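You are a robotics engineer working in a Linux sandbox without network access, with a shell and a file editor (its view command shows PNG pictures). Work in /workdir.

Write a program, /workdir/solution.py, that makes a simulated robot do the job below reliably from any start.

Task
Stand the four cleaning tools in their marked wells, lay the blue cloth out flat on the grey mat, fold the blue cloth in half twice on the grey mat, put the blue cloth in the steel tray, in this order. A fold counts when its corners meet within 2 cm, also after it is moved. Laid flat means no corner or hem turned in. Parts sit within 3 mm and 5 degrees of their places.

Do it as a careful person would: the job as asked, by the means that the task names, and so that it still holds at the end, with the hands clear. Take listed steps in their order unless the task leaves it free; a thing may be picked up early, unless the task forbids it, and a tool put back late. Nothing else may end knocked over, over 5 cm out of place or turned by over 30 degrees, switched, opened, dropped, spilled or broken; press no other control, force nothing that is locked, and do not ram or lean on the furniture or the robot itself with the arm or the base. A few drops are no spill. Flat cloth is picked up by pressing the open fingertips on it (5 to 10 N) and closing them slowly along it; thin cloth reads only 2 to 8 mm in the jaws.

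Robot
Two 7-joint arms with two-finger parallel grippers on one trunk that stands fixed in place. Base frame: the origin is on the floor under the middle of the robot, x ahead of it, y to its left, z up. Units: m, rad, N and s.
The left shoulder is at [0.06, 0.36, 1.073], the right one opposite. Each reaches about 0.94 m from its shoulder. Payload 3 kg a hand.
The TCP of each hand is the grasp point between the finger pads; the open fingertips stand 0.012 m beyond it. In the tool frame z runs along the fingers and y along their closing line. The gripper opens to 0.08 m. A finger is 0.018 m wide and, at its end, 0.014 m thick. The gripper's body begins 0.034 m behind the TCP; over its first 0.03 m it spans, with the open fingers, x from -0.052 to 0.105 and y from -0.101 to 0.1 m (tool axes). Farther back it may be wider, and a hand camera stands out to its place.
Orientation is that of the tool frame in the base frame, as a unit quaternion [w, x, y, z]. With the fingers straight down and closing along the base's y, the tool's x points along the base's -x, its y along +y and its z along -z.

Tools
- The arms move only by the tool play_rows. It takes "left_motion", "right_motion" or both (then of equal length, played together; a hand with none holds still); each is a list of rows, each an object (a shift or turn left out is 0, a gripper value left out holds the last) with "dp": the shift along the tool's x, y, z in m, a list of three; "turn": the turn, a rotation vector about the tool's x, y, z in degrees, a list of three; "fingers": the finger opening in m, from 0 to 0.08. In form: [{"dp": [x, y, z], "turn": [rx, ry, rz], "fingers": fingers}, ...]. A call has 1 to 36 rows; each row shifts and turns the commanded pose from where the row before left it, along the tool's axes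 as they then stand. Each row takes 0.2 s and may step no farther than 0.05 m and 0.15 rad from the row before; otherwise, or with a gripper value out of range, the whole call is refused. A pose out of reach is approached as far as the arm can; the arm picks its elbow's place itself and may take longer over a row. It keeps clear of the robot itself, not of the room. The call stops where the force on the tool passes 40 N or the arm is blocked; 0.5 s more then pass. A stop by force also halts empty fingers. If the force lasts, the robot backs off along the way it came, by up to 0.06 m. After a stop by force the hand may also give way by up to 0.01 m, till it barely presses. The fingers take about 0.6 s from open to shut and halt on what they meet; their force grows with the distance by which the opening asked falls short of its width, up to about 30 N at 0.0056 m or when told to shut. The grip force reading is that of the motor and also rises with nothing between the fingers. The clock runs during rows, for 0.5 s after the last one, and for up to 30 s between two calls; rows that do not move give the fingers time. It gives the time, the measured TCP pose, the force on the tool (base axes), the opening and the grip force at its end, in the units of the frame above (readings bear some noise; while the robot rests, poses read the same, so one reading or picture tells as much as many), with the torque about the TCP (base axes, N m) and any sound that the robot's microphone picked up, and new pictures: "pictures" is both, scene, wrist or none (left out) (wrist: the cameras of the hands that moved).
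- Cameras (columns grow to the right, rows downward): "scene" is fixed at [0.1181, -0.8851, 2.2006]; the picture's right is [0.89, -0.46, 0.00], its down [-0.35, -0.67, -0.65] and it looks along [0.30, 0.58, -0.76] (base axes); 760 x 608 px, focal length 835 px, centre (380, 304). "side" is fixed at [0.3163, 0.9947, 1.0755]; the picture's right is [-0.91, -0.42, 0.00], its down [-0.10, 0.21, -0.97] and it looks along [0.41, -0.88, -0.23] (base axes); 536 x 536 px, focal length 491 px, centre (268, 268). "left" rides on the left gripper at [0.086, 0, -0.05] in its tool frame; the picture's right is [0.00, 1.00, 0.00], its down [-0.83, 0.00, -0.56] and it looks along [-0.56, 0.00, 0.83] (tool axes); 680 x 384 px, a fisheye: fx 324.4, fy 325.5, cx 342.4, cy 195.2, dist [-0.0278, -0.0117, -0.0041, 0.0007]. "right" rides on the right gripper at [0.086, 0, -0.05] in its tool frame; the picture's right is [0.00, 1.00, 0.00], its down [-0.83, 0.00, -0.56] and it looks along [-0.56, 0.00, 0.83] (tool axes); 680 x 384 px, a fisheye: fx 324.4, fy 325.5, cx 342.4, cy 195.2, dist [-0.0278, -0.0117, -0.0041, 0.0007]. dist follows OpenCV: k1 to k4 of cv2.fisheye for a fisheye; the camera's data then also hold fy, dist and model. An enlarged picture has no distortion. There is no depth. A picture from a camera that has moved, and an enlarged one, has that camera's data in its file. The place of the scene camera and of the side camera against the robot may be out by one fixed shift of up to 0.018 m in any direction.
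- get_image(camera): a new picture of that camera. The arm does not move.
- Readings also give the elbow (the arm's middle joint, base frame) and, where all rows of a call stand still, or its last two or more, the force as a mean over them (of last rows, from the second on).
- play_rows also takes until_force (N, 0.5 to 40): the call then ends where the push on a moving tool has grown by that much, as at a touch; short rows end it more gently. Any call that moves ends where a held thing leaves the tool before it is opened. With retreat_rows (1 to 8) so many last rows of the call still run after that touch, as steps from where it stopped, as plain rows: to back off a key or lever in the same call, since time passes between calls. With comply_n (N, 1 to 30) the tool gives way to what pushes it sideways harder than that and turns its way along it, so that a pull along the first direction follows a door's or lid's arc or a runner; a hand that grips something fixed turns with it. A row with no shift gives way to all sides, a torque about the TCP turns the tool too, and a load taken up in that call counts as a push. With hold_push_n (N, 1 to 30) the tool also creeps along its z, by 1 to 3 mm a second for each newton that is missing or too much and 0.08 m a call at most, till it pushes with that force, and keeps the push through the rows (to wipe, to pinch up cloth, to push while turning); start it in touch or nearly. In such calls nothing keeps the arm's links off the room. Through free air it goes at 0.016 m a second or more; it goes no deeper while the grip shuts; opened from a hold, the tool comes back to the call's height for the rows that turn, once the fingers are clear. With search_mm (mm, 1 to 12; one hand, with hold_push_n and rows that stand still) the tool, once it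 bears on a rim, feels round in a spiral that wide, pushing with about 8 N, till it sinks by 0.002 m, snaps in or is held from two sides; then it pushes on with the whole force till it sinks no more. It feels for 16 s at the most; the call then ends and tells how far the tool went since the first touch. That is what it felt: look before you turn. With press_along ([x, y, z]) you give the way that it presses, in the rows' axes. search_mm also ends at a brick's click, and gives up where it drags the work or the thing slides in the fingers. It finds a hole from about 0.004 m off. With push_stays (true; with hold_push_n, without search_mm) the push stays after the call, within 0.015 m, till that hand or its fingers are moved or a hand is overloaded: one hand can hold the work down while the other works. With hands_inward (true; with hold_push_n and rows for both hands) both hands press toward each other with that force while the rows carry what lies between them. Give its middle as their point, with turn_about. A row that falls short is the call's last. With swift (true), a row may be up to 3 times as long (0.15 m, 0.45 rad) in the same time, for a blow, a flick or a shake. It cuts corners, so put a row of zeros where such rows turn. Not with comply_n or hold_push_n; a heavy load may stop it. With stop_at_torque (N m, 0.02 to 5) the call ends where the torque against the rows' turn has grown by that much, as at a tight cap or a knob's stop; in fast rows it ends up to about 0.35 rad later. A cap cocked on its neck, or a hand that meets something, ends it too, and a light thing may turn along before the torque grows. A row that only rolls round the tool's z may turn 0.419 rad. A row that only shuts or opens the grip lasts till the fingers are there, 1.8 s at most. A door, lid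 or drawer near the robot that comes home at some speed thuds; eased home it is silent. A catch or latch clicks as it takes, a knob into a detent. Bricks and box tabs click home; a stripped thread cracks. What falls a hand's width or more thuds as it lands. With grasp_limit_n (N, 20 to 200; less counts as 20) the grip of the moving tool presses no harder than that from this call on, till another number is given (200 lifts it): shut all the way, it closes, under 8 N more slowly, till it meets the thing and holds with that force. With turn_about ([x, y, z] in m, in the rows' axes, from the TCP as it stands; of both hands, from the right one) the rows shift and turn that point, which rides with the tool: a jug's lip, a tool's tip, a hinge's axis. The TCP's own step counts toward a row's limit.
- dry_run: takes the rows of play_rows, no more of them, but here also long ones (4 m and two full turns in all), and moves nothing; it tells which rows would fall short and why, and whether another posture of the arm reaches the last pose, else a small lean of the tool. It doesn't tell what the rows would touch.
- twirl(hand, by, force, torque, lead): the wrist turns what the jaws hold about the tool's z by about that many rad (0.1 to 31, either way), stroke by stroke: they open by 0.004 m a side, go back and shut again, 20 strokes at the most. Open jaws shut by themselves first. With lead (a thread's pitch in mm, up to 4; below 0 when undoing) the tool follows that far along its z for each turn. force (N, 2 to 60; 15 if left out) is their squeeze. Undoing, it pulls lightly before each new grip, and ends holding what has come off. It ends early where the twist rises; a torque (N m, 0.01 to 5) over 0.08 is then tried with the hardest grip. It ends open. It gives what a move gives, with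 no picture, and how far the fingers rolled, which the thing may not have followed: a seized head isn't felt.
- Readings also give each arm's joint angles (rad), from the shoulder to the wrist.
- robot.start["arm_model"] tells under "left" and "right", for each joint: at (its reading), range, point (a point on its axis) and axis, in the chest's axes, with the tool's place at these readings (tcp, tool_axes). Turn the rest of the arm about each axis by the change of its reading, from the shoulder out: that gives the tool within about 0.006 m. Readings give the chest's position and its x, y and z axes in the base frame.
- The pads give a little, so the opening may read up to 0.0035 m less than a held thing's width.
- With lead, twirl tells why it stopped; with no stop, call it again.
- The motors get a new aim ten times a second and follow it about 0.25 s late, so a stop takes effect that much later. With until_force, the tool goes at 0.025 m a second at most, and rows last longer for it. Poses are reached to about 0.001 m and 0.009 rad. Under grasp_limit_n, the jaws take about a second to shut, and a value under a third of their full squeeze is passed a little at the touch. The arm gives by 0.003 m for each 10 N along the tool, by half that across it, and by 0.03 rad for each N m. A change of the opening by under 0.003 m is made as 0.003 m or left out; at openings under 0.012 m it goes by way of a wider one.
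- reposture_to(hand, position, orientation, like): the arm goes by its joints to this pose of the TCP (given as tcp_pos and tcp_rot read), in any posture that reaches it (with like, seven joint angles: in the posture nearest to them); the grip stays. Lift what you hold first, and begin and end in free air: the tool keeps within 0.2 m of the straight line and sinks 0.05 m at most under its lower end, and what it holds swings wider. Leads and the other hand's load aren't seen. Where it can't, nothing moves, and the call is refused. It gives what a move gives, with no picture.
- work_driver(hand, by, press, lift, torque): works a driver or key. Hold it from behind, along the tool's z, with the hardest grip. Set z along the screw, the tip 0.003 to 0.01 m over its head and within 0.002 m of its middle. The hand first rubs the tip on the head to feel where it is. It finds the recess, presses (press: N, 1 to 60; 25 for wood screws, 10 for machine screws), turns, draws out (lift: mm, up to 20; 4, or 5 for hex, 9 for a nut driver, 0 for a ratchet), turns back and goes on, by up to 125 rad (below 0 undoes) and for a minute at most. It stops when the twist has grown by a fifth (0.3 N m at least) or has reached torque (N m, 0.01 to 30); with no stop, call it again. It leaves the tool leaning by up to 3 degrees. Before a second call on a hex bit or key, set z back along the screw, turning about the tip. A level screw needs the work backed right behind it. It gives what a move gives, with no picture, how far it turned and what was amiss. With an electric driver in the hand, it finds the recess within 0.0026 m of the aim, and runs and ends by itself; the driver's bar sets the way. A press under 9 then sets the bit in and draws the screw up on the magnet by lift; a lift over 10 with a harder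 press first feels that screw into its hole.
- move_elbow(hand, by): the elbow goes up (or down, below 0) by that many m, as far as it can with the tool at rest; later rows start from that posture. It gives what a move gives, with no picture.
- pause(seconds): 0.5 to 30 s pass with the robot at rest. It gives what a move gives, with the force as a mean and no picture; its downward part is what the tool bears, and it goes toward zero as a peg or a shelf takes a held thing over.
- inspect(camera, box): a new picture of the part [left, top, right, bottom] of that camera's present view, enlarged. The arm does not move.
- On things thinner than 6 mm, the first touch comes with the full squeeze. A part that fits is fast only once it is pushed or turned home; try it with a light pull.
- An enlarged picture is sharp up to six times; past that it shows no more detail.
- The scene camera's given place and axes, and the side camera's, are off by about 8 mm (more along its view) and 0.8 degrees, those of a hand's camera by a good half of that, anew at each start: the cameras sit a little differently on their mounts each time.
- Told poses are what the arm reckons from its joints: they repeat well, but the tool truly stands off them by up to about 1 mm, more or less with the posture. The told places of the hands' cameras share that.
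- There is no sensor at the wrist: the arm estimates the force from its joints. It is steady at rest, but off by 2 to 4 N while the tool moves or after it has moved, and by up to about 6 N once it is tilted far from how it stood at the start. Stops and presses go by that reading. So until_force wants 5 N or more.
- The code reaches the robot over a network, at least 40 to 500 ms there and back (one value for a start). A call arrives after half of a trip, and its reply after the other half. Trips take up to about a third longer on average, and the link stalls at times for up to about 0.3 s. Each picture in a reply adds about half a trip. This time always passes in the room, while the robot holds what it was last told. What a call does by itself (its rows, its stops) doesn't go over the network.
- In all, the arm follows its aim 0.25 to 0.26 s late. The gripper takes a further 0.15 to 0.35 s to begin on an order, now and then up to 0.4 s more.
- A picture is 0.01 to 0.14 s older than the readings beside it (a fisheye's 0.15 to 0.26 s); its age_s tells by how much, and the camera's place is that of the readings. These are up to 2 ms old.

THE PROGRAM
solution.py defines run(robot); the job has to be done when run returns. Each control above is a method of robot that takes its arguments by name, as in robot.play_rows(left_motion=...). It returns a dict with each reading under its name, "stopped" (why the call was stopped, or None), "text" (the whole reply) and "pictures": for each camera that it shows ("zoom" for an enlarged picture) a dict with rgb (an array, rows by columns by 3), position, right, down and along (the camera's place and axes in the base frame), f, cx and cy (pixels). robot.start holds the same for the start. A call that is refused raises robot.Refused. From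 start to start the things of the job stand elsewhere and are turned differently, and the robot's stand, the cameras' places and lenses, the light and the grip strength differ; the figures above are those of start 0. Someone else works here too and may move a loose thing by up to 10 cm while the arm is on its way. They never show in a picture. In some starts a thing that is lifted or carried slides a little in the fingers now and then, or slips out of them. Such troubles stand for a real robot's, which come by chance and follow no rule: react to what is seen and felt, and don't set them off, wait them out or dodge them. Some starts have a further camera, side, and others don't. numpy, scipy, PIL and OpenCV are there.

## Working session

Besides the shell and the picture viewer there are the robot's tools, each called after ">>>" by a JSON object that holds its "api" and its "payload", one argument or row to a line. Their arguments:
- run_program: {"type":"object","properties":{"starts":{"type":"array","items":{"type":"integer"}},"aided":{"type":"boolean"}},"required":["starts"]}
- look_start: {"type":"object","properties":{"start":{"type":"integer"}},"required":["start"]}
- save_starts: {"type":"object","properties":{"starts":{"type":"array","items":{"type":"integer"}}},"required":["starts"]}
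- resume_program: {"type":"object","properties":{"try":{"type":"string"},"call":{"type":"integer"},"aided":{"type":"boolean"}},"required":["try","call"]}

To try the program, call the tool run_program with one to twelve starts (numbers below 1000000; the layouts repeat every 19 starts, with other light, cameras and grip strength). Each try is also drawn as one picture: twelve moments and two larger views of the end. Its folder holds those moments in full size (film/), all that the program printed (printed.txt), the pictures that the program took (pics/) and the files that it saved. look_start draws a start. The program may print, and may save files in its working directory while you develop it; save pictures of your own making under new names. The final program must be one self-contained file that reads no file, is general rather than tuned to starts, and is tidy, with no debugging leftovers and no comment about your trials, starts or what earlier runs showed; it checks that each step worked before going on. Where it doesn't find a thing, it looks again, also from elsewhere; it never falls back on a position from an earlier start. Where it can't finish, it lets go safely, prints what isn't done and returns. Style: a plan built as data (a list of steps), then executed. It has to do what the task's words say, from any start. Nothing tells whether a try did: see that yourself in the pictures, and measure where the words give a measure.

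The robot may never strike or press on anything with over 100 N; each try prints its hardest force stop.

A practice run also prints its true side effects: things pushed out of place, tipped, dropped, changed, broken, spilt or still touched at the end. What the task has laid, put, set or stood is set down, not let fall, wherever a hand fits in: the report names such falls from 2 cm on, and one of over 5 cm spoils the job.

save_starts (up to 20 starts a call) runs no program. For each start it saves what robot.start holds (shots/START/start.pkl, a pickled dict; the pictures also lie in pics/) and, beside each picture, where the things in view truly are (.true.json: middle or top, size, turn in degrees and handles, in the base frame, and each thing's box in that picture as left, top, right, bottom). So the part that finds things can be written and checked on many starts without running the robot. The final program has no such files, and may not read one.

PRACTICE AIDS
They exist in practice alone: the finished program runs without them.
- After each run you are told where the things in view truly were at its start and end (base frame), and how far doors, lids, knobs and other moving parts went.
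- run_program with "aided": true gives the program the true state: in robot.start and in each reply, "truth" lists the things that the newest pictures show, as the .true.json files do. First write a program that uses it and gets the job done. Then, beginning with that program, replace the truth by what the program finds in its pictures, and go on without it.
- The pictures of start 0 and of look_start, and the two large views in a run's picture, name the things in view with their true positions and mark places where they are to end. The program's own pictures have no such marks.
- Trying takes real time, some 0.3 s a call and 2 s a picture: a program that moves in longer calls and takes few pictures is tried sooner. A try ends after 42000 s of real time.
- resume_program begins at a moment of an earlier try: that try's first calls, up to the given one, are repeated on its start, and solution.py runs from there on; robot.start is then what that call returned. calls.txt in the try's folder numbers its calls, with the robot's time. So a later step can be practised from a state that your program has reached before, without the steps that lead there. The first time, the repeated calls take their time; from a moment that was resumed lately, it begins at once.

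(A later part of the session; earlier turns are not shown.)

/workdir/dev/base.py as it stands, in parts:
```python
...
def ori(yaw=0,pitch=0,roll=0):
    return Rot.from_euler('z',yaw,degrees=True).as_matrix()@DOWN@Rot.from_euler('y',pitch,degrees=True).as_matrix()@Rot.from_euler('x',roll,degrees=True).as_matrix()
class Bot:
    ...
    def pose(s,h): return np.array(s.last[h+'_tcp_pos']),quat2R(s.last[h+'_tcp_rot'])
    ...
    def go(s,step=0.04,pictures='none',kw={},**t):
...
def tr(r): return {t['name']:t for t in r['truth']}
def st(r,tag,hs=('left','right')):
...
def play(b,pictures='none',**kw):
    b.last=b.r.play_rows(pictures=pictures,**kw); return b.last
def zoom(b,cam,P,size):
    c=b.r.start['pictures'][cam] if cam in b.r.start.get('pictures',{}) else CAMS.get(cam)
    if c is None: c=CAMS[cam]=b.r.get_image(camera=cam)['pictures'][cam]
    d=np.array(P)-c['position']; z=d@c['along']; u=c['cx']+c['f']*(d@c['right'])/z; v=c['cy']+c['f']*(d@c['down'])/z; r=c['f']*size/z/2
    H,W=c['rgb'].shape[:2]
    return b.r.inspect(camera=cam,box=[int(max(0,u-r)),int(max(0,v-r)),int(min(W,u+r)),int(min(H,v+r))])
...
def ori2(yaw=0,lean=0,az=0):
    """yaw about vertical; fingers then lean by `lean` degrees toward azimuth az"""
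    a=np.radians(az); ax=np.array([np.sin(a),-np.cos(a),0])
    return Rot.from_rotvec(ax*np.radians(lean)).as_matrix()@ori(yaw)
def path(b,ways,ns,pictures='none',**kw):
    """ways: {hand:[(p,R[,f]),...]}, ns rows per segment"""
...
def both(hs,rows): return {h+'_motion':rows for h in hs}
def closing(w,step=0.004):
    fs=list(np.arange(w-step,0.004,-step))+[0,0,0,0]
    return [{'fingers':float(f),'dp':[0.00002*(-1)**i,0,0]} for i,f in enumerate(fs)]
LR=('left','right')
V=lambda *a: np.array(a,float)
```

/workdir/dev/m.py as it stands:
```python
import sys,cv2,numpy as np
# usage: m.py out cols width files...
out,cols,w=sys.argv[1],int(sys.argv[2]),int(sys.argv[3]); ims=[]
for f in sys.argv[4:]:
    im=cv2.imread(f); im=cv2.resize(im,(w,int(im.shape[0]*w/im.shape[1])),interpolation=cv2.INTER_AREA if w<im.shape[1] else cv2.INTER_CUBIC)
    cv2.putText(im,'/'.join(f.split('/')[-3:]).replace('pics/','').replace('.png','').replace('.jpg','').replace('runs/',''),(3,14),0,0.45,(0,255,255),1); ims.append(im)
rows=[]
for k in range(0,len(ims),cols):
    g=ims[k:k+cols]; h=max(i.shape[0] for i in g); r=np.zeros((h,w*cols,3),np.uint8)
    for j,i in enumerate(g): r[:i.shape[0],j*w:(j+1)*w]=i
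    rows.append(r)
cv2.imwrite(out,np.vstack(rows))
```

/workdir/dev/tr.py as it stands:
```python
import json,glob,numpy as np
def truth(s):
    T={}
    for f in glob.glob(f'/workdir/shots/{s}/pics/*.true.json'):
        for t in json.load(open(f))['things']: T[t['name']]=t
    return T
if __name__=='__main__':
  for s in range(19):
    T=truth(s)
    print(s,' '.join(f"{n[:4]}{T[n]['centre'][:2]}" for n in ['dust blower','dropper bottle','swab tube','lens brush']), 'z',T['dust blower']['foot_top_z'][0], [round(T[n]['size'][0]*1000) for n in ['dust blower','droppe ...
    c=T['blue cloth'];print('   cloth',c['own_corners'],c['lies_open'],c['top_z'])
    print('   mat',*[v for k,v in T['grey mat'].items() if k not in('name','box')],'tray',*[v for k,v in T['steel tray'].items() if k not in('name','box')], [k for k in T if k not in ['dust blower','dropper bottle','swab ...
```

View /workdir/dev/o.jpg

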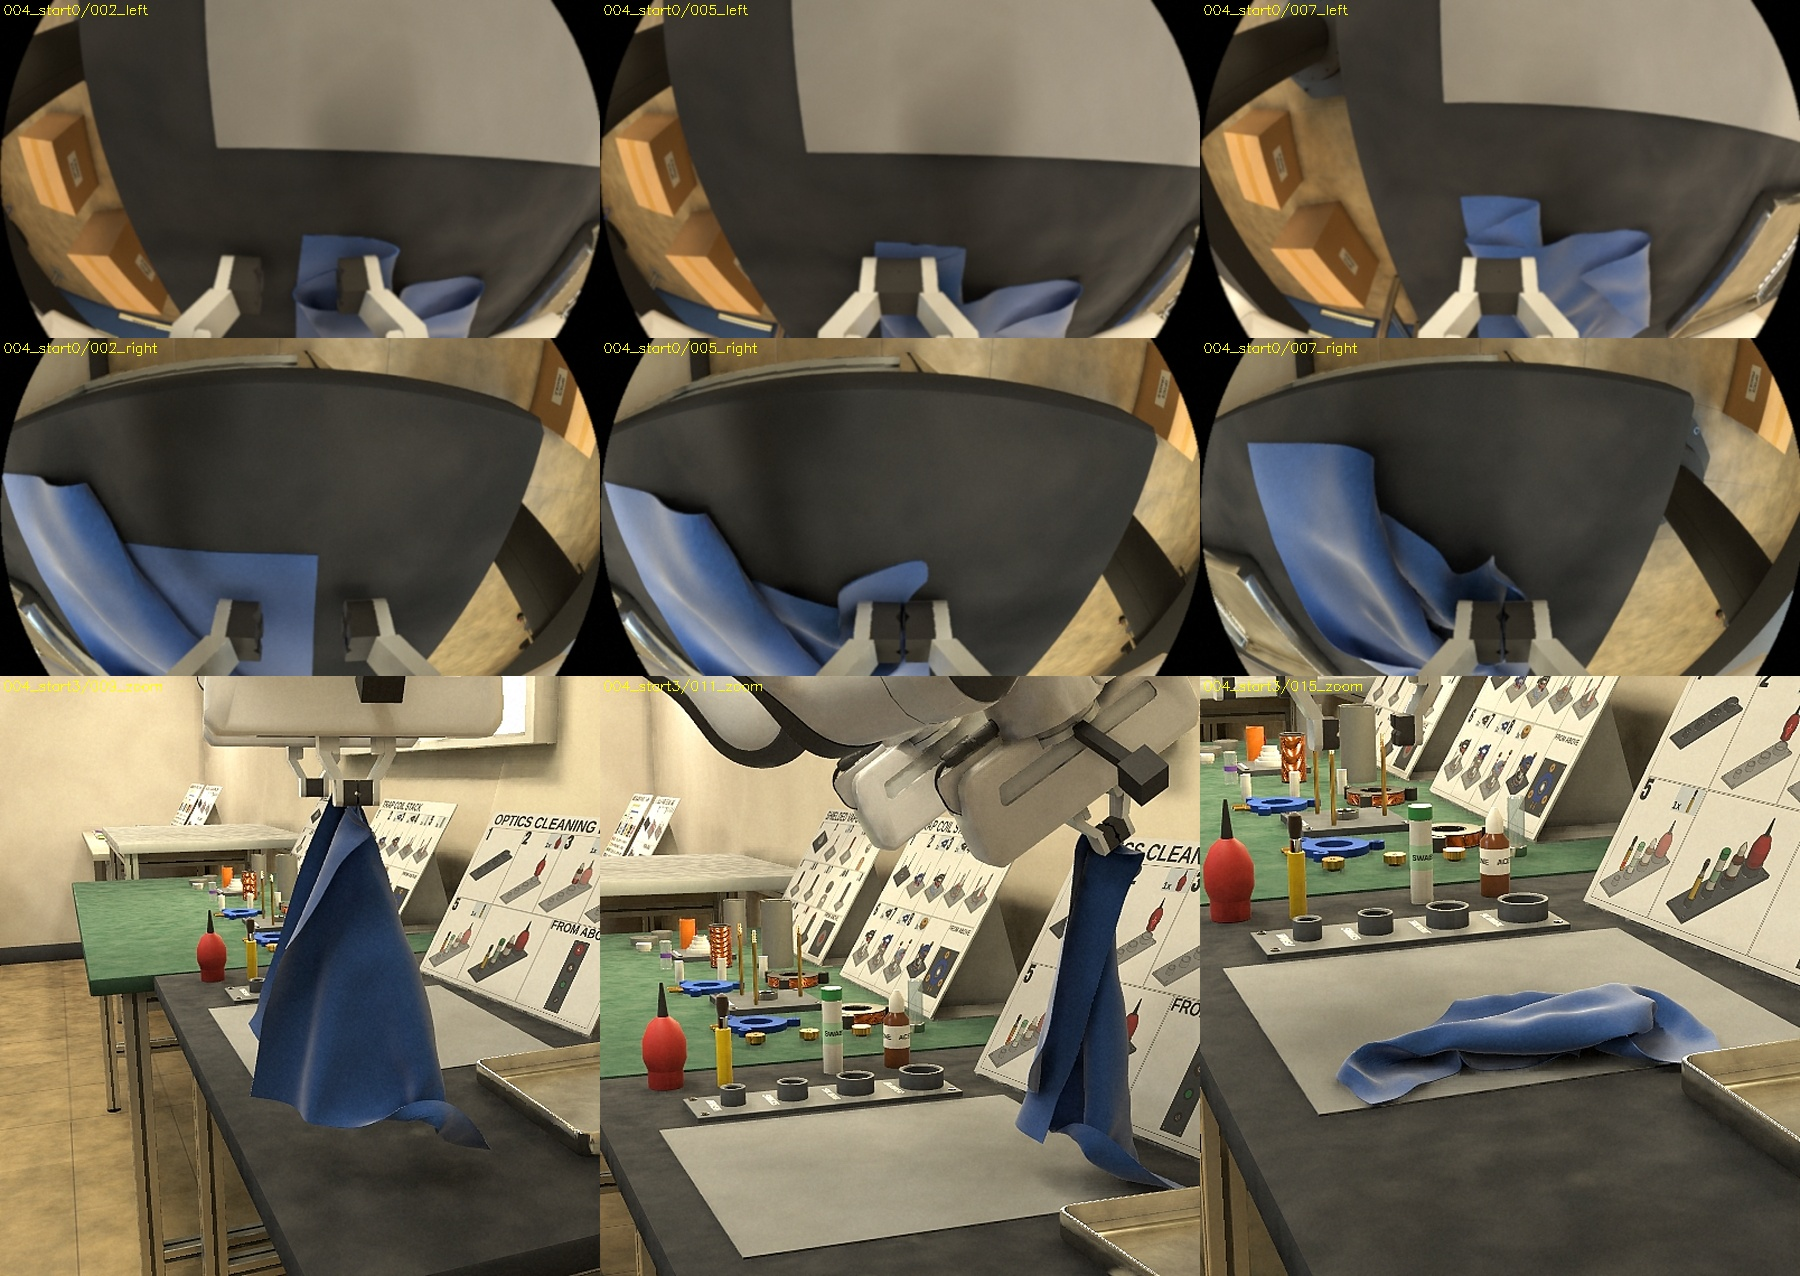

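```bash
cd /workdir; python3 - <<'E'
import sys; sys.path.insert(0,'dev')
from tr import truth
L={tuple(truth(s)['dust blower']['centre'][:2]):s for s in range(19)}
s=open('dev/base.py').read()
s+=f"\nLAYOUT={L}\n"
s+='''
import builtins
def print(*a):
    with open('log.txt','a') as f: builtins.print(*a,file=f)
def layout(robot): return LAYOUT.get(tuple(tr(robot.start)['dust blower']['centre'][:2]))
Z=V(0,0,1)
def corners(b):
    for t in b.last['truth']:
        if t['name']=='blue cloth':
            C=np.array(t['own_corners']); C[:,2]=0; return C
def matc(robot):
    T=tr(robot.start); m=np.array(T['grey mat'].get('top') or T['grey mat']['centre']); m[2]=0; return m
def unit(v): return v/np.linalg.norm(v)
'''
open('dev/base.py','w').write(s)
E
cat dev/base.py > solution.py; cat >> solution.py <<'E'
def run(robot):
    b=Bot(robot); var={0:'slide',3:'slide',5:'straddle',1:'cornerslide',4:'slide2',7:'deep'}[layout(robot)]; print(var)
    C=corners(b); m=matc(robot)
    e=unit(C[3]-C[0]); n=np.array([e[1],-e[0],0])
    yaw=np.degrees(np.arctan2(e[1],e[0]))-90
    Rr=ori(yaw+90); Rl=ori(yaw-90)
    pr=C[0]+0.02*e+0.006*n
    if var in('slide','slide2','cornerslide'):
        q,d={'slide':(C[2]+0.02*n,0.07*n),'slide2':(C[2]+0.015*n-0.01*e,0.09*n),'cornerslide':(C[3]-0.002*n,-0.05*n+0.01*e)}[var]
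        R=Rl if var!='slide2' else ori2(yaw-90,10,-50)
        st(b.go(right=(pr+0.93*Z-0.03*e,Rr,0.03),left=(q+0.98*Z,R,0.0)),'above')
        st(b.go(left=(q+0.76*Z,R)),'near')
        st(play(b,left_motion=[{}]*4,hold_push_n=4),'press')
        st(play(b,left_motion=[{'dp':(R.T@d/7).tolist()}]*7,hold_push_n=4),'slide')
        st(b.go(left=(q+d+0.80*Z,R,0.03),step=0.02),'up')
        C=corners(b)
        st(b.go(left=(C[3]+0.88*Z,Rl,0.03),pictures='wrist'),'look')
        C=corners(b); e=unit(C[3]-C[0]); n=np.array([e[1],-e[0],0]); pr=C[0]+0.02*e+0.006*n
        pl=C[3]-0.014*e+0.004*n; w=0.03
    else:
        pl,w={'straddle':(C[3]-0.012*e+0.02*n,0.055),'deep':(C[3]-0.012*e+0.008*n,0.04)}[var]
        if var=='deep': Rl=ori2(yaw-90,5,yaw)
        st(b.go(right=(pr+0.9*Z,Rr,0.03),left=(pl+0.98*Z,Rl,w)),'above')
    st(b.go(right=(pr+0.758*Z,Rr),left=(pl+0.758*Z,Rl),pictures='wrist'),'near')
    st(play(b,**both(LR,[{}]*4),hold_push_n=7),'press')
    cl=closing(w,(w-0.002)/7); cr=closing(0.03)
    k=min(len(cl),len(cr))
    st(play(b,left_motion=cl[:k],right_motion=cr[:k],hold_push_n=7,pictures='wrist'),'close')
    d=np.linalg.norm(pr-pl)/2; y=m[1]-0.03
    c=(pr+pl)/2
    st(path(b,{'right':[(pr+0.8*Z,Rr),(pr+0.03*n+1.06*Z,Rr)],'left':[(pl+0.8*Z,Rl),(pl+0.03*n+1.06*Z,Rl)]},[3,9],pictures='wrist'),'up')
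    zoom(b,'side',c+0.9*Z,0.5)
    Rr=ori(90);Rl=ori(-90); Rr2=ori2(90,35,15); Rl2=ori2(-90,35,0)
    x=m[0]+0.12
    st(path(b,{'right':[(V(m[0]-0.1,y-d,1.06),Rr),(V(x,y-d,1.03),Rr2)],'left':[(V(m[0]-0.1,y+d,1.06),Rl),(V(x,y+d,1.03),Rl2)]},[9,7],pictures='both'),'over')
    zoom(b,'side',m+0.9*Z,0.5)
    x1=m[0]-0.15
    st(path(b,{'right':[(V(x,y-d,1.0),Rr2),(V(x1+0.03,y-d,0.785),Rr),(V(x1,y-d,0.757),Rr)],'left':[(V(x,y+d,1.0),Rl2),(V(x1+0.03,y+d,0.785),Rl),(V(x1,y+d,0.757),Rl)]},[1,13,3]),'laid')
    st(path(b,{'right':[(V(x1,y-d,0.7571),Rr,0.035),(V(x1,y-d,0.757),Rr),(V(x1,y-d,0.8),Rr),(V(x1+0.05,y-d-0.02,0.98),Rr)],'left':[(V(x1,y+d,0.7571),Rl,0.035),(V(x1,y+d,0.757),Rl),(V(x1,y+d,0.8),Rl),(V(x1+0.05,y+d+0.02,0.98),Rl)]},[2,2,3,5],pictures='both'),'off')
    zoom(b,'side',m+0.76*Z,0.45)
E
```

```text
(no output)
```

>>> {"api": "run_program", "payload": {
  "starts": [0,3,5,1,4,7],
  "aided": true
}}

```text
start 0: the program ran to its end; ended at 37 s after 16 calls; force stops 0; side effects: none; picture: runs/005_start0/film.png
truly, at the start (base frame, m): dust blower middle [0.562, 0.526, 0.797], turned 94.0 degrees; dropper bottle middle [0.863, 0.533, 0.785], turned 16.0 degrees; swab tube middle [0.635, 0.5, 0.789], turned -106.0 degrees; lens brush middle [0.76, 0.489, 0.791], turned -67.0 degrees; blue cloth middle [0.635, -0.203, 0.746], its own corners [[0.568, -0.313, 0.741], [0.723, -0.351, 0.741], [0.626, -0.121, 0.749], [0.561, -0.05, 0.741]], 51% lying open; grey mat top [0.718, 0.165, 0.742], turned -90.0 degrees; steel tray top [0.863, -0.16, 0.744], turned -90.0 degrees
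truly, at the end (base frame, m): dust blower middle [0.562, 0.526, 0.797], turned 94.0 degrees; dropper bottle middle [0.863, 0.533, 0.785], turned 16.0 degrees; swab tube middle [0.635, 0.5, 0.789], turned -106.0 degrees; lens brush middle [0.76, 0.489, 0.791], turned -67.0 degrees; blue cloth middle [0.649, -0.199, 0.746], its own corners [[0.561, -0.321, 0.745], [0.705, -0.359, 0.741], [0.688, -0.114, 0.747], [0.552, -0.052, 0.741]], 64% lying open; grey mat top [0.718, 0.165, 0.742], turned -90.0 degrees; steel tray top [0.863, -0.16, 0.744], turned -90.0 degrees; steel tray middle [0.863, -0.16, 0.752], turned -90.0 degrees

start 3: the program ran to its end; ended at 36 s after 16 calls; force stops 0; side effects: none; picture: runs/005_start3/film.png
truly, at the start (base frame, m): dust blower middle [0.575, 0.518, 0.797], turned 129.0 degrees; dropper bottle middle [0.842, 0.517, 0.785], turned 152.0 degrees; swab tube middle [0.763, 0.512, 0.789], turned -84.0 degrees; lens brush middle [0.635, 0.493, 0.791], turned -96.0 degrees; blue cloth middle [0.601, -0.191, 0.746], its own corners [[0.514, -0.286, 0.741], [0.659, -0.353, 0.741], [0.609, -0.109, 0.749], [0.559, -0.026, 0.741]], 51% lying open; grey mat top [0.718, 0.165, 0.742], turned -90.0 degrees; steel tray top [0.863, -0.16, 0.744], turned -90.0 degrees; steel tray middle [0.863, -0.16, 0.752], turned -90.0 degrees
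truly, at the end (base frame, m): dust blower middle [0.575, 0.518, 0.797], turned 129.0 degrees; dropper bottle middle [0.842, 0.517, 0.785], turned 152.0 degrees; swab tube middle [0.763, 0.512, 0.789], turned -84.0 degrees; lens brush middle [0.635, 0.493, 0.791], turned -96.0 degrees; blue cloth middle [0.62, -0.191, 0.746], its own corners [[0.51, -0.283, 0.754], [0.649, -0.356, 0.741], [0.674, -0.114, 0.741], [0.541, -0.031, 0.741]], 67% lying open; grey mat top [0.718, 0.165, 0.742], turned -90.0 degrees; steel tray top [0.863, -0.16, 0.744], turned -90.0 degrees; steel tray middle [0.863, -0.16, 0.752], turned -90.0 degrees; leaflet middle [1.028, 0.242, 0.873], turned -82.0 degrees

start 5: the program ran to its end; ended at 25 s after 11 calls; force stops 0; side effects: none; picture: runs/005_start5/film.png
truly, at the start (base frame, m): dust blower middle [0.397, 0.436, 0.797], turned -87.0 degrees; dropper bottle middle [0.774, 0.473, 0.785], turned 68.0 degrees; swab tube middle [0.562, 0.49, 0.789], turned -58.0 degrees; lens brush middle [0.464, 0.42, 0.791], turned -97.0 degrees; blue cloth middle [0.434, -0.216, 0.746], its own corners [[0.363, -0.328, 0.741], [0.521, -0.365, 0.741], [0.426, -0.135, 0.749], [0.362, -0.062, 0.741]], 51% lying open; grey mat top [0.568, 0.115, 0.742], turned -90.0 degrees; steel tray top [0.713, -0.21, 0.744], turned -90.0 degrees; steel tray middle [0.713, -0.21, 0.752], turned -90.0 degrees
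truly, at the end (base frame, m): dust blower middle [0.397, 0.436, 0.797], turned -87.0 degrees; dropper bottle middle [0.774, 0.473, 0.785], turned 68.0 degrees; swab tube middle [0.562, 0.49, 0.789], turned -58.0 degrees; lens brush middle [0.464, 0.42, 0.791], turned -97.0 degrees; blue cloth middle [0.562, 0.178, 0.752], its own corners [[0.598, 0.143, 0.743], [0.629, 0.099, 0.743], [0.578, 0.297, 0.743], [0.396, 0.161, 0.743]], 39% lying open; grey mat top [0.568, 0.115, 0.742], turned -90.0 degrees; steel tray top [0.713, -0.21, 0.744], turned -90.0 degrees; steel tray middle [0.713, -0.21, 0.752], turned -90.0 degrees

start 1: the program ran to its end; ended at 46 s after 16 calls; force stops 0; side effects: none; picture: runs/005_start1/film.png
truly, at the start (base frame, m): dust blower middle [0.792, 0.562, 0.797], turned 124.0 degrees; dropper bottle middle [0.695, 0.59, 0.785], turned -121.0 degrees; swab tube middle [0.73, 0.542, 0.789], turned -91.0 degrees; lens brush middle [0.694, 0.522, 0.791], turned -84.0 degrees; blue cloth middle [0.565, -0.153, 0.746], its own corners [[0.492, -0.26, 0.741], [0.644, -0.306, 0.741], [0.561, -0.072, 0.749], [0.501, 0.004, 0.741]], 51% lying open; grey mat top [0.668, 0.215, 0.742], turned -90.0 degrees; steel tray top [0.813, -0.11, 0.744], turned -90.0 degrees; steel tray middle [0.813, -0.11, 0.752], turned -90.0 degrees
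truly, at the end (base frame, m): dust blower middle [0.792, 0.562, 0.797], turned 124.0 degrees; dropper bottle middle [0.695, 0.59, 0.785], turned -121.0 degrees; swab tube middle [0.73, 0.542, 0.789], turned -91.0 degrees; lens brush middle [0.694, 0.522, 0.791], turned -84.0 degrees; blue cloth middle [0.618, 0.203, 0.746], its own corners [[0.511, 0.046, 0.75], [0.774, 0.111, 0.743], [0.676, 0.368, 0.743], [0.529, 0.318, 0.743]], 79% lying open; grey mat top [0.668, 0.215, 0.742], turned -90.0 degrees; steel tray top [0.813, -0.11, 0.744], turned -90.0 degrees; steel tray middle [0.813, -0.11, 0.752], turned -90.0 degrees; leaflet middle [0.982, 0.278, 0.873], turned -82.0 degrees

start 4: the program ran to its end; ended at 38 s after 16 calls; force stops 0; side effects: none; picture: runs/005_start4/film.png
truly, at the start (base frame, m): dust blower middle [0.569, 0.405, 0.797], turned 84.0 degrees; dropper bottle middle [0.563, 0.329, 0.785], turned 33.0 degrees; swab tube middle [0.782, 0.365, 0.789], turned -86.0 degrees; lens brush middle [0.655, 0.413, 0.791], turned -71.0 degrees; blue cloth middle [0.621, -0.301, 0.746], its own corners [[0.561, -0.415, 0.741], [0.718, -0.443, 0.741], [0.607, -0.22, 0.749], [0.539, -0.152, 0.741]], 51% lying open; grey mat top [0.718, 0.065, 0.742], turned -90.0 degrees; steel tray top [0.863, -0.26, 0.744], turned -90.0 degrees; thumb nut middle [0.718, 0.598, 0.746], turned 90.0 degrees; thumb nut middle [0.788, 0.598, 0.746], turned 90.0 degrees
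truly, at the end (base frame, m): dust blower middle [0.569, 0.405, 0.797], turned 84.0 degrees; dropper bottle middle [0.563, 0.329, 0.785], turned 33.0 degrees; swab tube middle [0.782, 0.365, 0.789], turned -86.0 degrees; lens brush middle [0.655, 0.413, 0.791], turned -71.0 degrees; blue cloth middle [0.722, -0.033, 0.75], its own corners [[0.585, -0.067, 0.758], [0.796, -0.045, 0.743], [0.8, -0.017, 0.762], [0.733, -0.067, 0.743]], 34% lying open; grey mat top [0.718, 0.065, 0.742], turned -90.0 degrees; steel tray top [0.863, -0.26, 0.744], turned -90.0 degrees; steel tray middle [0.863, -0.26, 0.752], turned -90.0 degrees; leaflet middle [1.024, 0.209, 0.873], turned -90.0 degrees

start 7: the program ran to its end; ended at 28 s after 11 calls; force stops 0; side effects: none; picture: runs/005_start7/film.png
truly, at the start (base frame, m): dust blower middle [0.524, 0.376, 0.797], turned -86.0 degrees; dropper bottle middle [0.614, 0.437, 0.785], turned 36.0 degrees; swab tube middle [0.744, 0.397, 0.789], turned -72.0 degrees; lens brush middle [0.681, 0.405, 0.791], turned -58.0 degrees; blue cloth middle [0.537, -0.288, 0.746], its own corners [[0.483, -0.405, 0.741], [0.641, -0.425, 0.741], [0.52, -0.208, 0.749], [0.447, -0.144, 0.741]], 51% lying open; grey mat top [0.618, 0.065, 0.742], turned -90.0 degrees; steel tray top [0.763, -0.26, 0.744], turned -90.0 degrees; steel tray middle [0.763, -0.26, 0.752], turned -90.0 degrees
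truly, at the end (base frame, m): dust blower middle [0.524, 0.376, 0.797], turned -86.0 degrees; dropper bottle middle [0.614, 0.437, 0.785], turned 36.0 degrees; swab tube middle [0.744, 0.397, 0.789], turned -72.0 degrees; lens brush middle [0.681, 0.405, 0.791], turned -58.0 degrees; blue cloth middle [0.567, 0.042, 0.745], its own corners [[0.503, -0.099, 0.743], [0.716, -0.061, 0.743], [0.656, 0.208, 0.743], [0.505, 0.09, 0.743]], 85% lying open; grey mat top [0.618, 0.065, 0.742], turned -90.0 degrees; steel tray top [0.763, -0.26, 0.744], turned -90.0 degrees; steel tray middle [0.763, -0.26, 0.752], turned -90.0 degrees; leaflet middle [0.941, 0.214, 0.873], turned -82.0 degrees
```

```bash
cd /workdir; for R in runs/005*; do echo $R; grep -A1 -E "^(slide|stra|deep|corner)|look|close|over|off|STOP" $R/log.txt | grep -v '^--' | sed 's/ F\[[^]]*\]//g' | cut -c1-170; done
```

```text
runs/005_start0
slide
[8s t=3.5] above: l p[0.6451, -0.12, 0.9793] o0.0 g23.2 r p[0.5737, -0.3229, 0.9304] o0.03 g0.1
[82s t=13.5] look: l p[0.5607, -0.0511, 0.8801] o0.03 g0.1 r p[0.5738, -0.3228, 0.9304] o0.03 g0.0
     cloth [[0.568, -0.313, 0.741], [0.713, -0.358, 0.741], [0.688, -0.113, 0.745], [0.56, -0.051, 0.741]] 0.63 0.771
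[140s t=20.0] close: l p[0.5651, -0.0651, 0.7536] o0.007 g0.0 r p[0.575, -0.2924, 0.7539] o0.0055 g0.5 STOP stopped in row 6 (left hand): the held thing left the tool; th
     ['stopped in row 6 (left hand): the held thing left the tool; the commanded pose is now the measured one']
[169s t=28.0] over: l p[0.8394, 0.2474, 1.0284] o0.0051 g0.0 r p[0.8379, 0.0202, 1.0293] o0.0055 g0.1
     cloth [[0.561, -0.321, 0.745], [0.705, -0.359, 0.741], [0.688, -0.114, 0.747], [0.552, -0.052, 0.741]] 0.64 0.771
[188s t=35.9] off: l p[0.6172, 0.2686, 0.9796] o0.0347 g0.0 r p[0.6196, 0.0003, 0.9792] o0.0355 g0.0
     cloth [[0.561, -0.321, 0.745], [0.705, -0.359, 0.741], [0.688, -0.114, 0.747], [0.552, -0.052, 0.741]] 0.64 0.771
runs/005_start1
cornerslide
[11s t=4.7] above: l p[0.4986, 0.0037, 0.9795] o0.0 g15.5 r p[0.4975, -0.2704, 0.9303] o0.0304 g0.0
[47s t=12.8] look: l p[0.4521, 0.0141, 0.8797] o0.0299 g0.1 r p[0.498, -0.2702, 0.9299] o0.0304 g0.0
     cloth [[0.488, -0.25, 0.741], [0.641, -0.274, 0.741], [0.529, -0.053, 0.748], [0.452, 0.014, 0.741]] 0.51 0.762
[211s t=30.0] close: l p[0.4585, 0.0003, 0.7531] o0.0014 g20.0 r p[0.4924, -0.229, 0.7536] o0.0016 g19.6
     cloth [[0.491, -0.247, 0.751], [0.637, -0.269, 0.741], [0.522, -0.05, 0.748], [0.445, 0.015, 0.74]] 0.5 0.763
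[291s t=37.8] over: l p[0.7871, 0.3015, 1.033] o0.0014 g20.2 r p[0.7884, 0.0691, 1.0312] o0.0016 g19.6
     cloth [[0.79, 0.052, 1.026], [0.811, 0.108, 0.776], [0.834, 0.342, 0.868], [0.743, 0.305, 0.96]] 0.24 1.031
[354s t=45.5] off: l p[0.5673, 0.3218, 0.9802] o0.0352 g0.0 r p[0.5677, 0.0484, 0.9803] o0.0347 g0.0
     cloth [[0.511, 0.046, 0.75], [0.774, 0.111, 0.743], [0.676, 0.368, 0.743], [0.529, 0.318, 0.743]] 0.79 0.773
runs/005_start3
slide
[13s t=5.2] above: l p[0.6295, -0.1117, 0.9797] o0.0 g30.0 r p[0.5173, -0.297, 0.9308] o0.0304 g0.1
[67s t=14.3] look: l p[0.5588, -0.028, 0.8806] o0.03 g0.1 r p[0.5176, -0.2969, 0.9306] o0.0304 g0.1
     cloth [[0.515, -0.286, 0.741], [0.654, -0.357, 0.741], [0.673, -0.116, 0.741], [0.558, -0.027, 0.741]] 0.65 0.775
[120s t=19.8] close: l p[0.5602, -0.042, 0.7536] o0.0056 g0.1 r p[0.5256, -0.267, 0.754] o0.005 g1.0 STOP stopped in row 6 (left hand): the held thing left the tool; the 
     ['stopped in row 6 (left hand): the held thing left the tool; the commanded pose is now the measured one']
[155s t=28.0] over: l p[0.8375, 0.2501, 1.031] o0.0056 g0.1 r p[0.8391, 0.0196, 1.0284] o0.005 g0.0
     cloth [[0.51, -0.283, 0.754], [0.649, -0.356, 0.741], [0.674, -0.114, 0.741], [0.541, -0.031, 0.741]] 0.67 0.773
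[174s t=35.5] off: l p[0.6194, 0.2683, 0.9802] o0.0356 g0.1 r p[0.6198, 0.0002, 0.9792] o0.035 g0.0
     cloth [[0.51, -0.283, 0.754], [0.649, -0.356, 0.741], [0.674, -0.114, 0.741], [0.541, -0.031, 0.741]] 0.67 0.773
runs/005_start4
slide2
[9s t=4.2] above: l p[0.6232, -0.2271, 0.9799] o0.0 g14.7 r p[0.5676, -0.4242, 0.929] o0.0297 g0.0
[67s t=13.1] look: l p[0.5371, -0.1556, 0.8774] o0.0299 g0.0 r p[0.5676, -0.4242, 0.929] o0.0297 g0.0
     cloth [[0.561, -0.415, 0.741], [0.714, -0.447, 0.741], [0.612, -0.22, 0.742], [0.536, -0.155, 0.741]] 0.52 0.762
[179s t=24.8] close: l p[0.5409, -0.1691, 0.7551] o0.007 g6.9 r p[0.5659, -0.3954, 0.7537] o0.0018 g21.1
     cloth [[0.557, -0.411, 0.74], [0.707, -0.446, 0.741], [0.609, -0.219, 0.742], [0.537, -0.158, 0.744]] 0.52 0.763
[196s t=26.3] up: l p[0.543, -0.1667, 0.8103] o0.0 g16.5 r p[0.5656, -0.3942, 0.8117] o0.0018 g21.1 STOP stopped in row 4 (left hand): the held thing left the tool; the c
     ['stopped in row 4 (left hand): the held thing left the tool; the commanded pose is now the measured one']
[244s t=30.4] over: l p[0.837, 0.1488, 1.0299] o0.0 g16.4 r p[0.8372, -0.0782, 1.0295] o0.0018 g20.2
     cloth [[0.853, -0.078, 1.023], [0.837, -0.05, 0.777], [0.93, -0.056, 0.799], [0.801, -0.062, 0.827]] 0.12 1.029
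[306s t=37.7] off: l p[0.6188, 0.1682, 0.9811] o0.035 g0.1 r p[0.6194, -0.0994, 0.9794] o0.0348 g0.1
     cloth [[0.585, -0.067, 0.758], [0.796, -0.045, 0.743], [0.8, -0.017, 0.762], [0.733, -0.067, 0.743]] 0.34 0.769
runs/005_start5
straddle
[7s t=3.2] above: l p[0.3826, -0.0736, 0.98] o0.0551 g0.2 r p[0.369, -0.3078, 0.9] o0.03 g0.1
[67s t=10.6] close: l p[0.3814, -0.075, 0.7522] o0.003 g17.9 r p[0.3682, -0.3089, 0.7539] o0.0 g16.7
     cloth [[0.356, -0.33, 0.741], [0.503, -0.363, 0.741], [0.423, -0.129, 0.747], [0.381, -0.065, 0.744]] 0.49 0.771
[90s t=11.9] up: l p[0.3815, -0.0729, 0.7849] o0.003 g18.9 r p[0.3695, -0.3089, 0.7878] o0.0 g17.1 STOP stopped in row 3 (right hand): the held thing left the tool; the c
     ['stopped in row 3 (right hand): the held thing left the tool; the commanded pose is now the measured one']
[151s t=16.4] over: l p[0.6873, 0.2023, 1.031] o0.003 g18.3 r p[0.6882, -0.0329, 1.0299] o0.0 g16.3
     cloth [[0.673, 0.143, 0.794], [0.721, 0.104, 0.743], [0.666, 0.226, 0.876], [0.693, 0.212, 1.023]] 0.14 1.046
[220s t=24.1] off: l p[0.4679, 0.2226, 0.9805] o0.035 g0.1 r p[0.4699, -0.0515, 0.9803] o0.035 g0.1
     cloth [[0.598, 0.143, 0.743], [0.629, 0.099, 0.743], [0.578, 0.297, 0.743], [0.396, 0.161, 0.743]] 0.39 0.772
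runs/005_start7
deep
[8s t=3.5] above: l p[0.456, -0.1543, 0.9798] o0.0399 g0.0 r p[0.4857, -0.3842, 0.9] o0.0303 g0.0
[83s t=11.4] close: l p[0.4571, -0.1561, 0.7538] o0.0012 g34.1 r p[0.4871, -0.3848, 0.7529] o0.0018 g34.5
     cloth [[0.489, -0.401, 0.74], [0.632, -0.425, 0.741], [0.517, -0.208, 0.746], [0.453, -0.144, 0.74]] 0.49 0.763
[274s t=19.3] over: l p[0.7383, 0.1505, 1.0295] o0.0012 g34.0 r p[0.7385, -0.0801, 1.0293] o0.0018 g34.0
     cloth [[0.747, -0.086, 1.002], [0.732, -0.066, 0.781], [0.765, 0.193, 0.839], [0.735, 0.135, 0.949]] 0.18 1.03
[400s t=27.2] off: l p[0.5182, 0.17, 0.9797] o0.0351 g0.0 r p[0.5186, -0.1012, 0.9799] o0.0348 g0.1
     cloth [[0.503, -0.099, 0.743], [0.716, -0.061, 0.743], [0.656, 0.208, 0.743], [0.505, 0.09, 0.743]] 0.85 0.765
```

```bash
cd /workdir; ls runs/005_start{0,1,7}/pics/*.png | sed 's/runs.005_//;s/pics.//;s/.png//' | grep -v 000_ | tr '\n' ' '; python3 dev/m.py dev/o.jpg 3 600 $(ls runs/005_start1/pics/*zoom.png) $(ls runs/005_start7/pics/*zoom.png) $(ls runs/005_start0/pics/*left.png | sed -n 2,4p) $(ls runs/005_start1/pics/*left.png | sed -n 2,4p)
```

```text
start0/007_left start0/009_left start0/009_right start0/011_left start0/011_right start0/013_left start0/013_right start0/014_zoom start0/015_left start0/015_right start0/015_scene start0/016_zoom start0/018_left start0/018_right start0/018_scene start0/019_zoom start1/007_left start1/009_left start1/009_right start1/011_left start1/011_right start1/013_left start1/013_right start1/014_zoom start1/015_left start1/015_right start1/015_scene start1/016_zoom start1/018_left start1/018_right start1/018_scene start1/019_zoom start7/002_left start7/002_right start7/005_left start7/005_right start7/007_left start7/007_right start7/008_zoom start7/009_left start7/009_right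 start7/009_scene start7/010_zoom start7/012_left start7/012_right start7/012_scene start7/013_zoom 
```

View /workdir/dev/o.jpg

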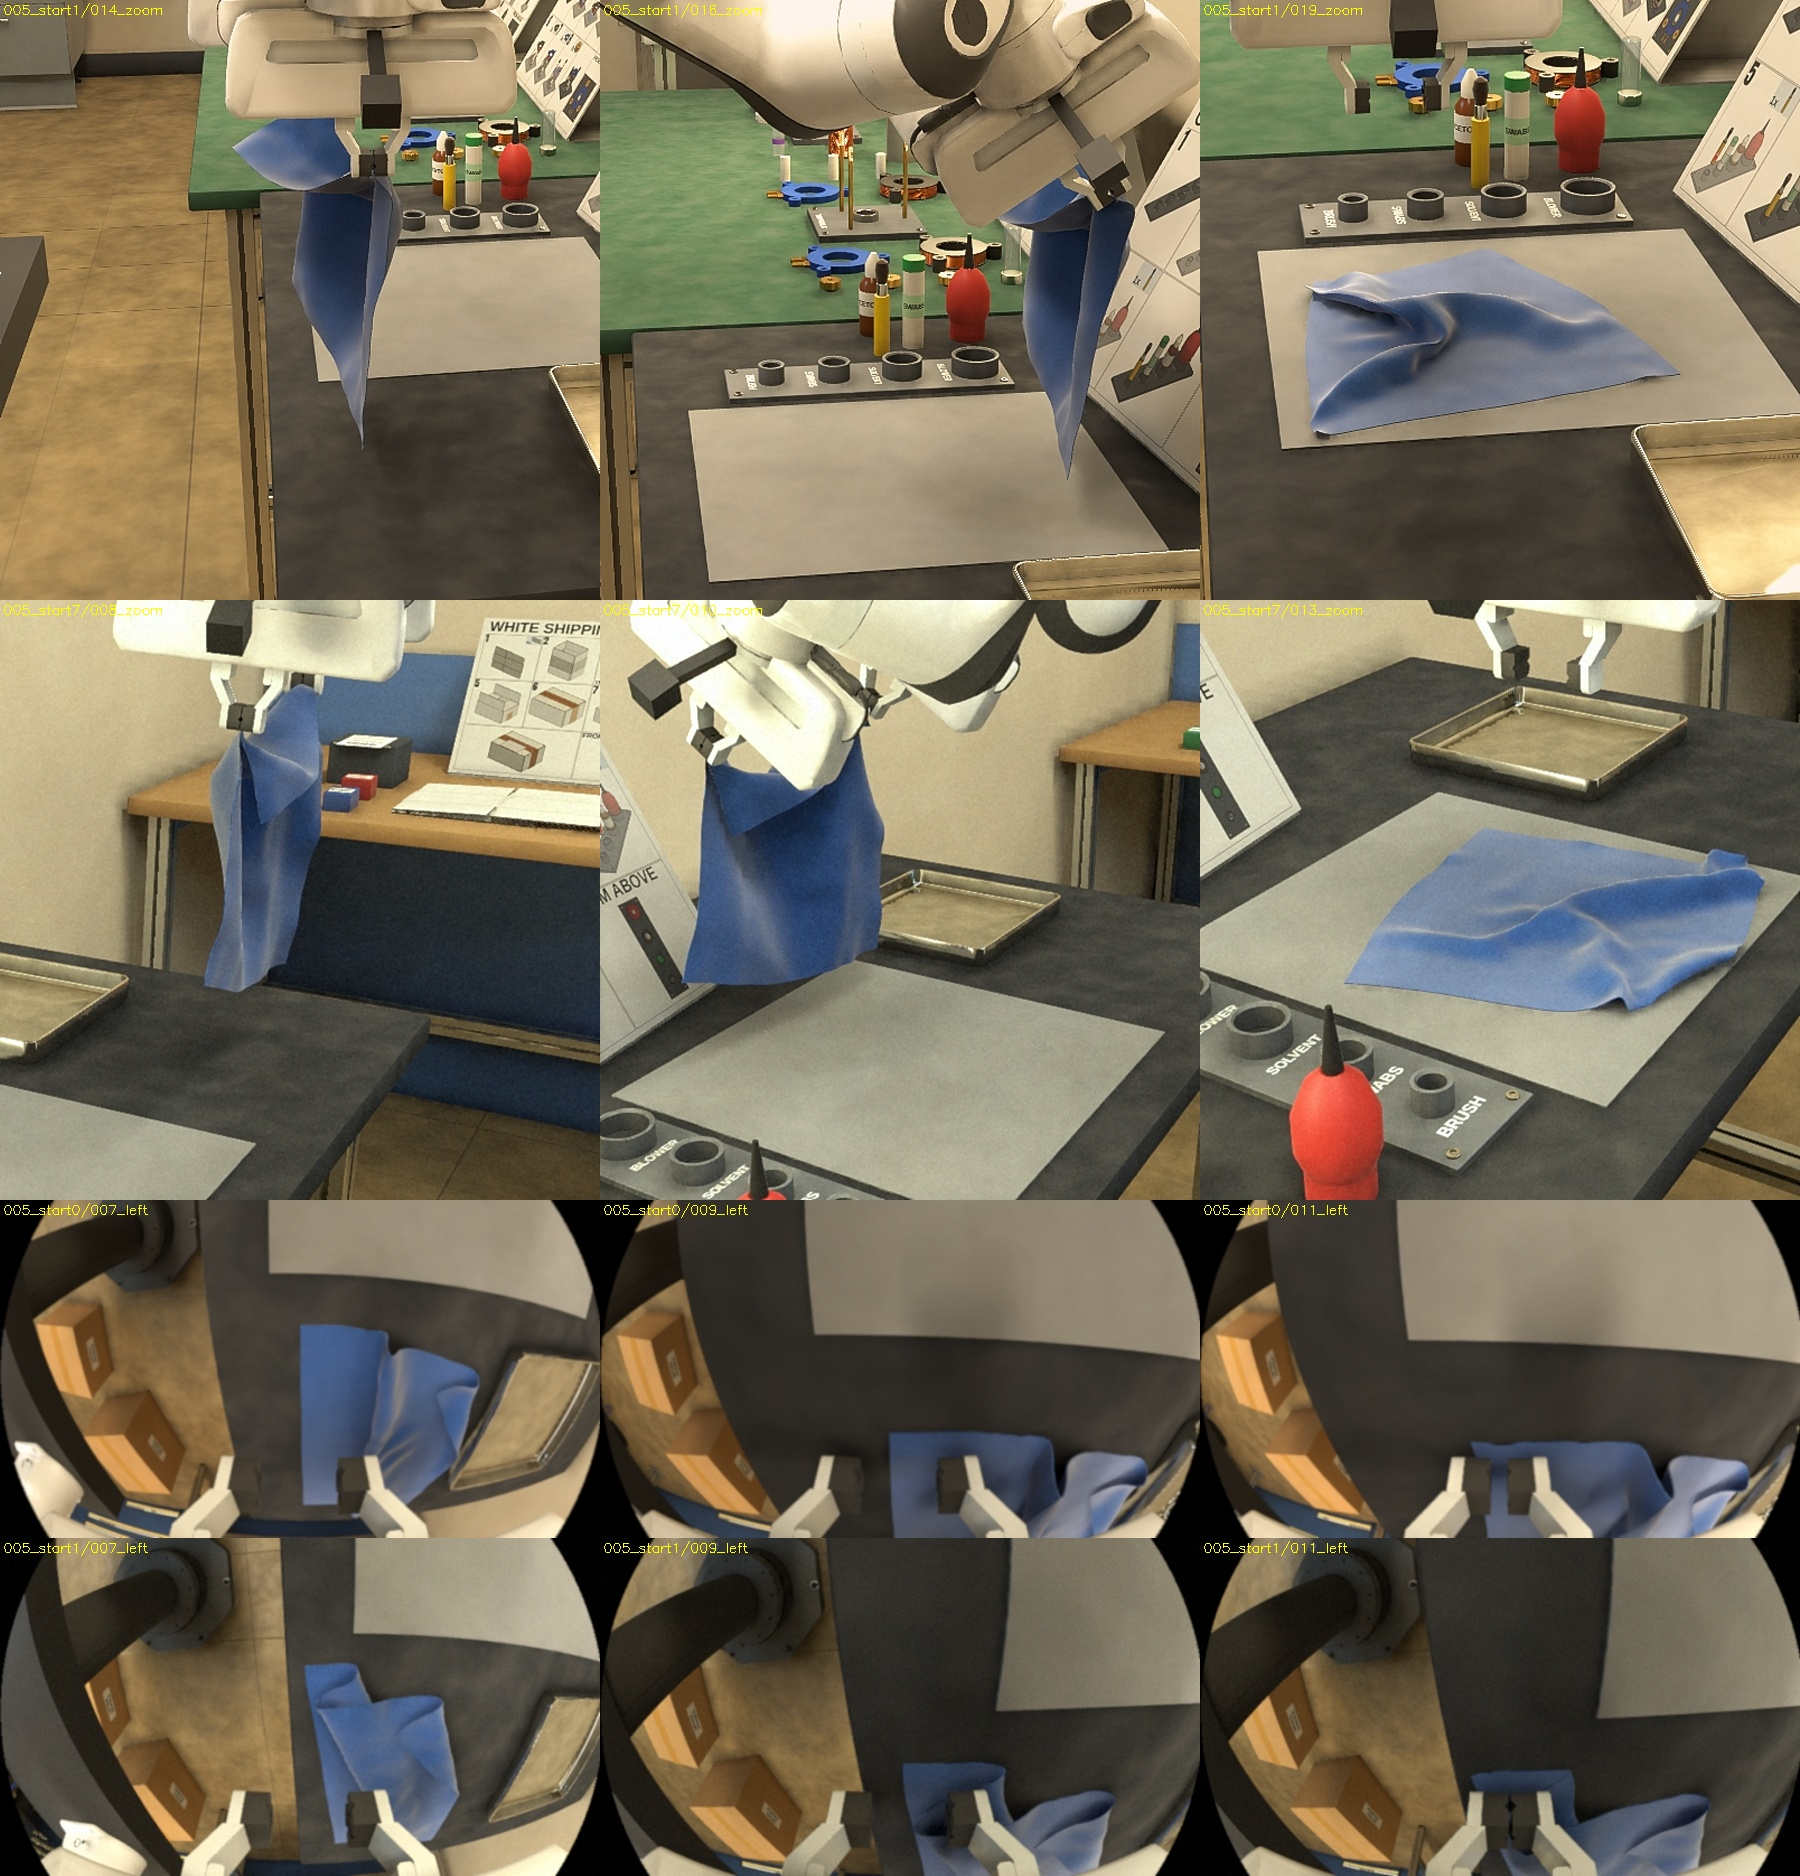

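```bash
cd /workdir; cat >> dev/base.py <<'E'
SH={'left':V(0.06,0.36,1.073),'right':V(0.06,-0.36,1.073)}
def wrist(h,p,R):
    z=R[:,2]; q=p-0.207*z-SH[h]; a=q@z; return np.hypot(a,np.linalg.norm(q-a*z)-0.088)
def reach(h,p,yaw,lim=0.70):
    d=p-SH[h]; az=np.degrees(np.arctan2(d[1],d[0]))
    for l in range(0,50,2):
        R=ori2(yaw,l,az)
        if wrist(h,p,R)<lim: break
    return R
def yawof(v): return np.degrees(np.arctan2(v[1],v[0]))
def drive(b,rows,pictures='none',**kw):
    N=len(next(iter(rows.values()))); k=0
    import re
    while k<N:
        r=play(b,pictures if k+36>=N else 'none',**{h+'_motion':x[k:k+36] for h,x in rows.items()},**kw)
        if r['stopped']:
            st(r,'  stop'); mm=re.search(r'row (\d+)',r['stopped']); k+=int(mm.group(1)) if mm else 36
        else: k+=36
    return b.last
def pinch(b,G,w,mode,push=7,pics='wrist'):
    hs=list(G)
    st(b.go(**{h:(G[h][0]+0.759*Z,G[h][1],w) for h in hs}),'near',hs)
    st(play(b,**both(hs,[{}]*4),hold_push_n=push,pictures=pics),'press',hs)
    if mode=='step': rows=closing(w)
    elif mode=='pure': rows=[{'fingers':float(f)} for f in (w*0.75,w*0.5,w*0.25,0)]
    else: rows=[{'fingers':0.0},{},{}]
    st(drive(b,{h:rows for h in hs},pics,hold_push_n=push,**({'grasp_limit_n':30} if mode=='limit' else {})),'close',hs)
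def path2(b,ways,ns,pictures='none',**kw):
    rows={}
    for h,W in ways.items():
        p,R=b.pose(h); rows[h]=[]
        for w,n in zip(W,ns):
            p1=np.array(w[0],float); R1=w[1] if w[1] is not None else R
            rows[h]+=b.rows(p,R,p1,R1,n,w[2] if len(w)>2 else None); p,R=p1,R1
    return drive(b,rows,pictures,**kw)
E
cat dev/base.py > solution.py; cat >> solution.py <<'E'
def run(robot):
    b=Bot(robot); mode,rel,fv={0:('step','iron','A'),3:('limit','iron','E'),5:('pure','iron','C'),1:('limit','free','A'),4:('pure','free','E'),7:('step','free','C'),6:('limit','iron','B'),9:('pure','iron','B')}[layout(robot)]; print('var',mode,rel,fv)
    C=corners(b); m=matc(robot)
    e=unit(C[3]-C[0]); n=np.array([e[1],-e[0],0]); yaw=yawof(e)-90
    Rr=ori(yaw+90); Rl=ori(yaw-90)
    q,d=C[2]+0.02*n,0.07*n
    st(b.go(right=(q+0.9*Z,Rr,0.0),left=(V(m[0]-0.2,m[1],1.0),Rl,0.026)),'above')
    st(b.go(right=(q+0.76*Z,Rr)),'near')
    st(play(b,right_motion=[{}]*4,hold_push_n=5),'press')
    st(drive(b,{'right':[{'dp':(Rr.T@d/7).tolist()}]*7},hold_push_n=5),'slide')
    st(b.go(right=(q+d+0.81*Z,Rr,0.026),step=0.02),'up')
    C=corners(b); e=unit(C[3]-C[0]); n=np.array([e[1],-e[0],0])
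    w=0.026
    pr=C[0]+0.014*e+(0.008+w/2)*n; pl=C[3]-0.014*e+(0.008+w/2)*n
    st(b.go(right=(pr+0.81*Z,Rr),left=(pl+0.83*Z,Rl)),'above')
    pinch(b,{'right':(pr,Rr),'left':(pl,Rl)},w,mode)
    d=np.linalg.norm(pr-pl)/2; y=m[1]-0.025
    st(path2(b,{'right':[(pr+0.8*Z,Rr),(pr+0.03*n+1.04*Z,Rr)],'left':[(pl+0.8*Z,Rl),(pl+0.03*n+1.04*Z,Rl)]},[3,9]),'up')
    if min(b.last[h+'_opening'] for h in LR)<0.0005: return
    Rr=ori(90);Rl=ori(-90)
    x=m[0]+0.115; x1=m[0]-0.165+0.034
    W={'right':[],'left':[]}
    for (xx,zz) in [(m[0]-0.1,1.04),(x,1.02),(x,0.99),(x-0.08,0.915),(x-0.16,0.84),(x1+0.03,0.785),(x1,0.759)]:
        for h,s in(('right',-1),('left',1)):
            p=V(xx,y+s*d,zz); W[h].append((p,reach(h,p,-90*s)))
    st(path2(b,{h:W[h][:2] for h in LR},[9,8]),'over')
    zoom(b,'side',m+0.9*Z,0.5)
    st(path2(b,{h:W[h][2:] for h in LR},[1,4,4,4,3],'wrist'),'laid')
    Rs={'right':Rr,'left':Rl}
    if rel=='iron':
        st(play(b,**both(LR,[{}]*3),hold_push_n=5),'press')
        st(drive(b,{h:[{'dp':(Rs[h].T@V(-0.003,0,0)).tolist(),'fingers':0.005*(i+1)} for i in range(7)]+[{}] for h in LR},'wrist',hold_push_n=5),'iron')
    else:
        st(drive(b,{h:[{'fingers':0.035}] for h in LR},'wrist'),'open')
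    st(path2(b,{h:[(b.pose(h)[0]+0.03*Z,None),(b.pose(h)[0]+0.15*Z,None)] for h in LR},[2,3],'wrist'),'FLAT')
    zoom(b,'side',m+0.76*Z,0.45)
    # first fold
    C=corners(b); e=unit(C[3]-C[0]); n=np.array([e[1],-e[0],0]); yaw=yawof(e)-90
    G={}
    for h,s,c in(('right',-1,C[0]),('left',1,C[3])):
        if fv=='A': w=0.026; G[h]=(c-s*0.014*e+(0.006+w/2)*n,ori(yaw-90*s))
        if fv=='E': w=0.036; G[h]=(c-s*0.014*e+0.007*n,ori2(yaw-90*s,2,yaw))
        if fv=='C': w=0.026; G[h]=(c-s*0.020*e+0.020*n,ori(yaw-135*s))
        if fv=='B': w=0.026; G[h]=(c-s*0.020*e+0.012*n,ori(yaw-35*s))
    st(b.go(**{h:(G[h][0]+0.80*Z,G[h][1],w) for h in LR}),'above')
    pinch(b,G,w,mode)
    st(path2(b,{h:[(G[h][0]+0.79*Z+0.005*n,None),(G[h][0]+0.86*Z-0.01*n,None)] for h in LR},[3,5]),'lifted')
    zoom(b,'side',m+0.8*Z,0.45)
    C=corners(b); T={'right':C[1]+0.014*e,'left':C[2]-0.014*e}; 
    W={}
    for h in LR:
        t=T[h]-0.025*n+(0.006*e*(1 if h=='right' else -1) if fv in 'BC' else 0)
        W[h]=[(t-0.11*n+0.865*Z,G[h][1]),(t-0.045*n+0.82*Z,G[h][1]),(t+0.764*Z,G[h][1])]
    st(path2(b,W,[4,4,5],'wrist'),'across')
    zoom(b,'side',m+0.78*Z,0.4)
    st(drive(b,{h:[{'fingers':0.04}] for h in LR},'wrist'),'open')
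    st(path2(b,{h:[(b.pose(h)[0]+0.03*Z,None),(b.pose(h)[0]+0.17*Z-0.05*n,None)] for h in LR},[2,4],'wrist'),'FOLD')
    zoom(b,'side',m+0.76*Z,0.4)
E
```

```text
(no output)
```

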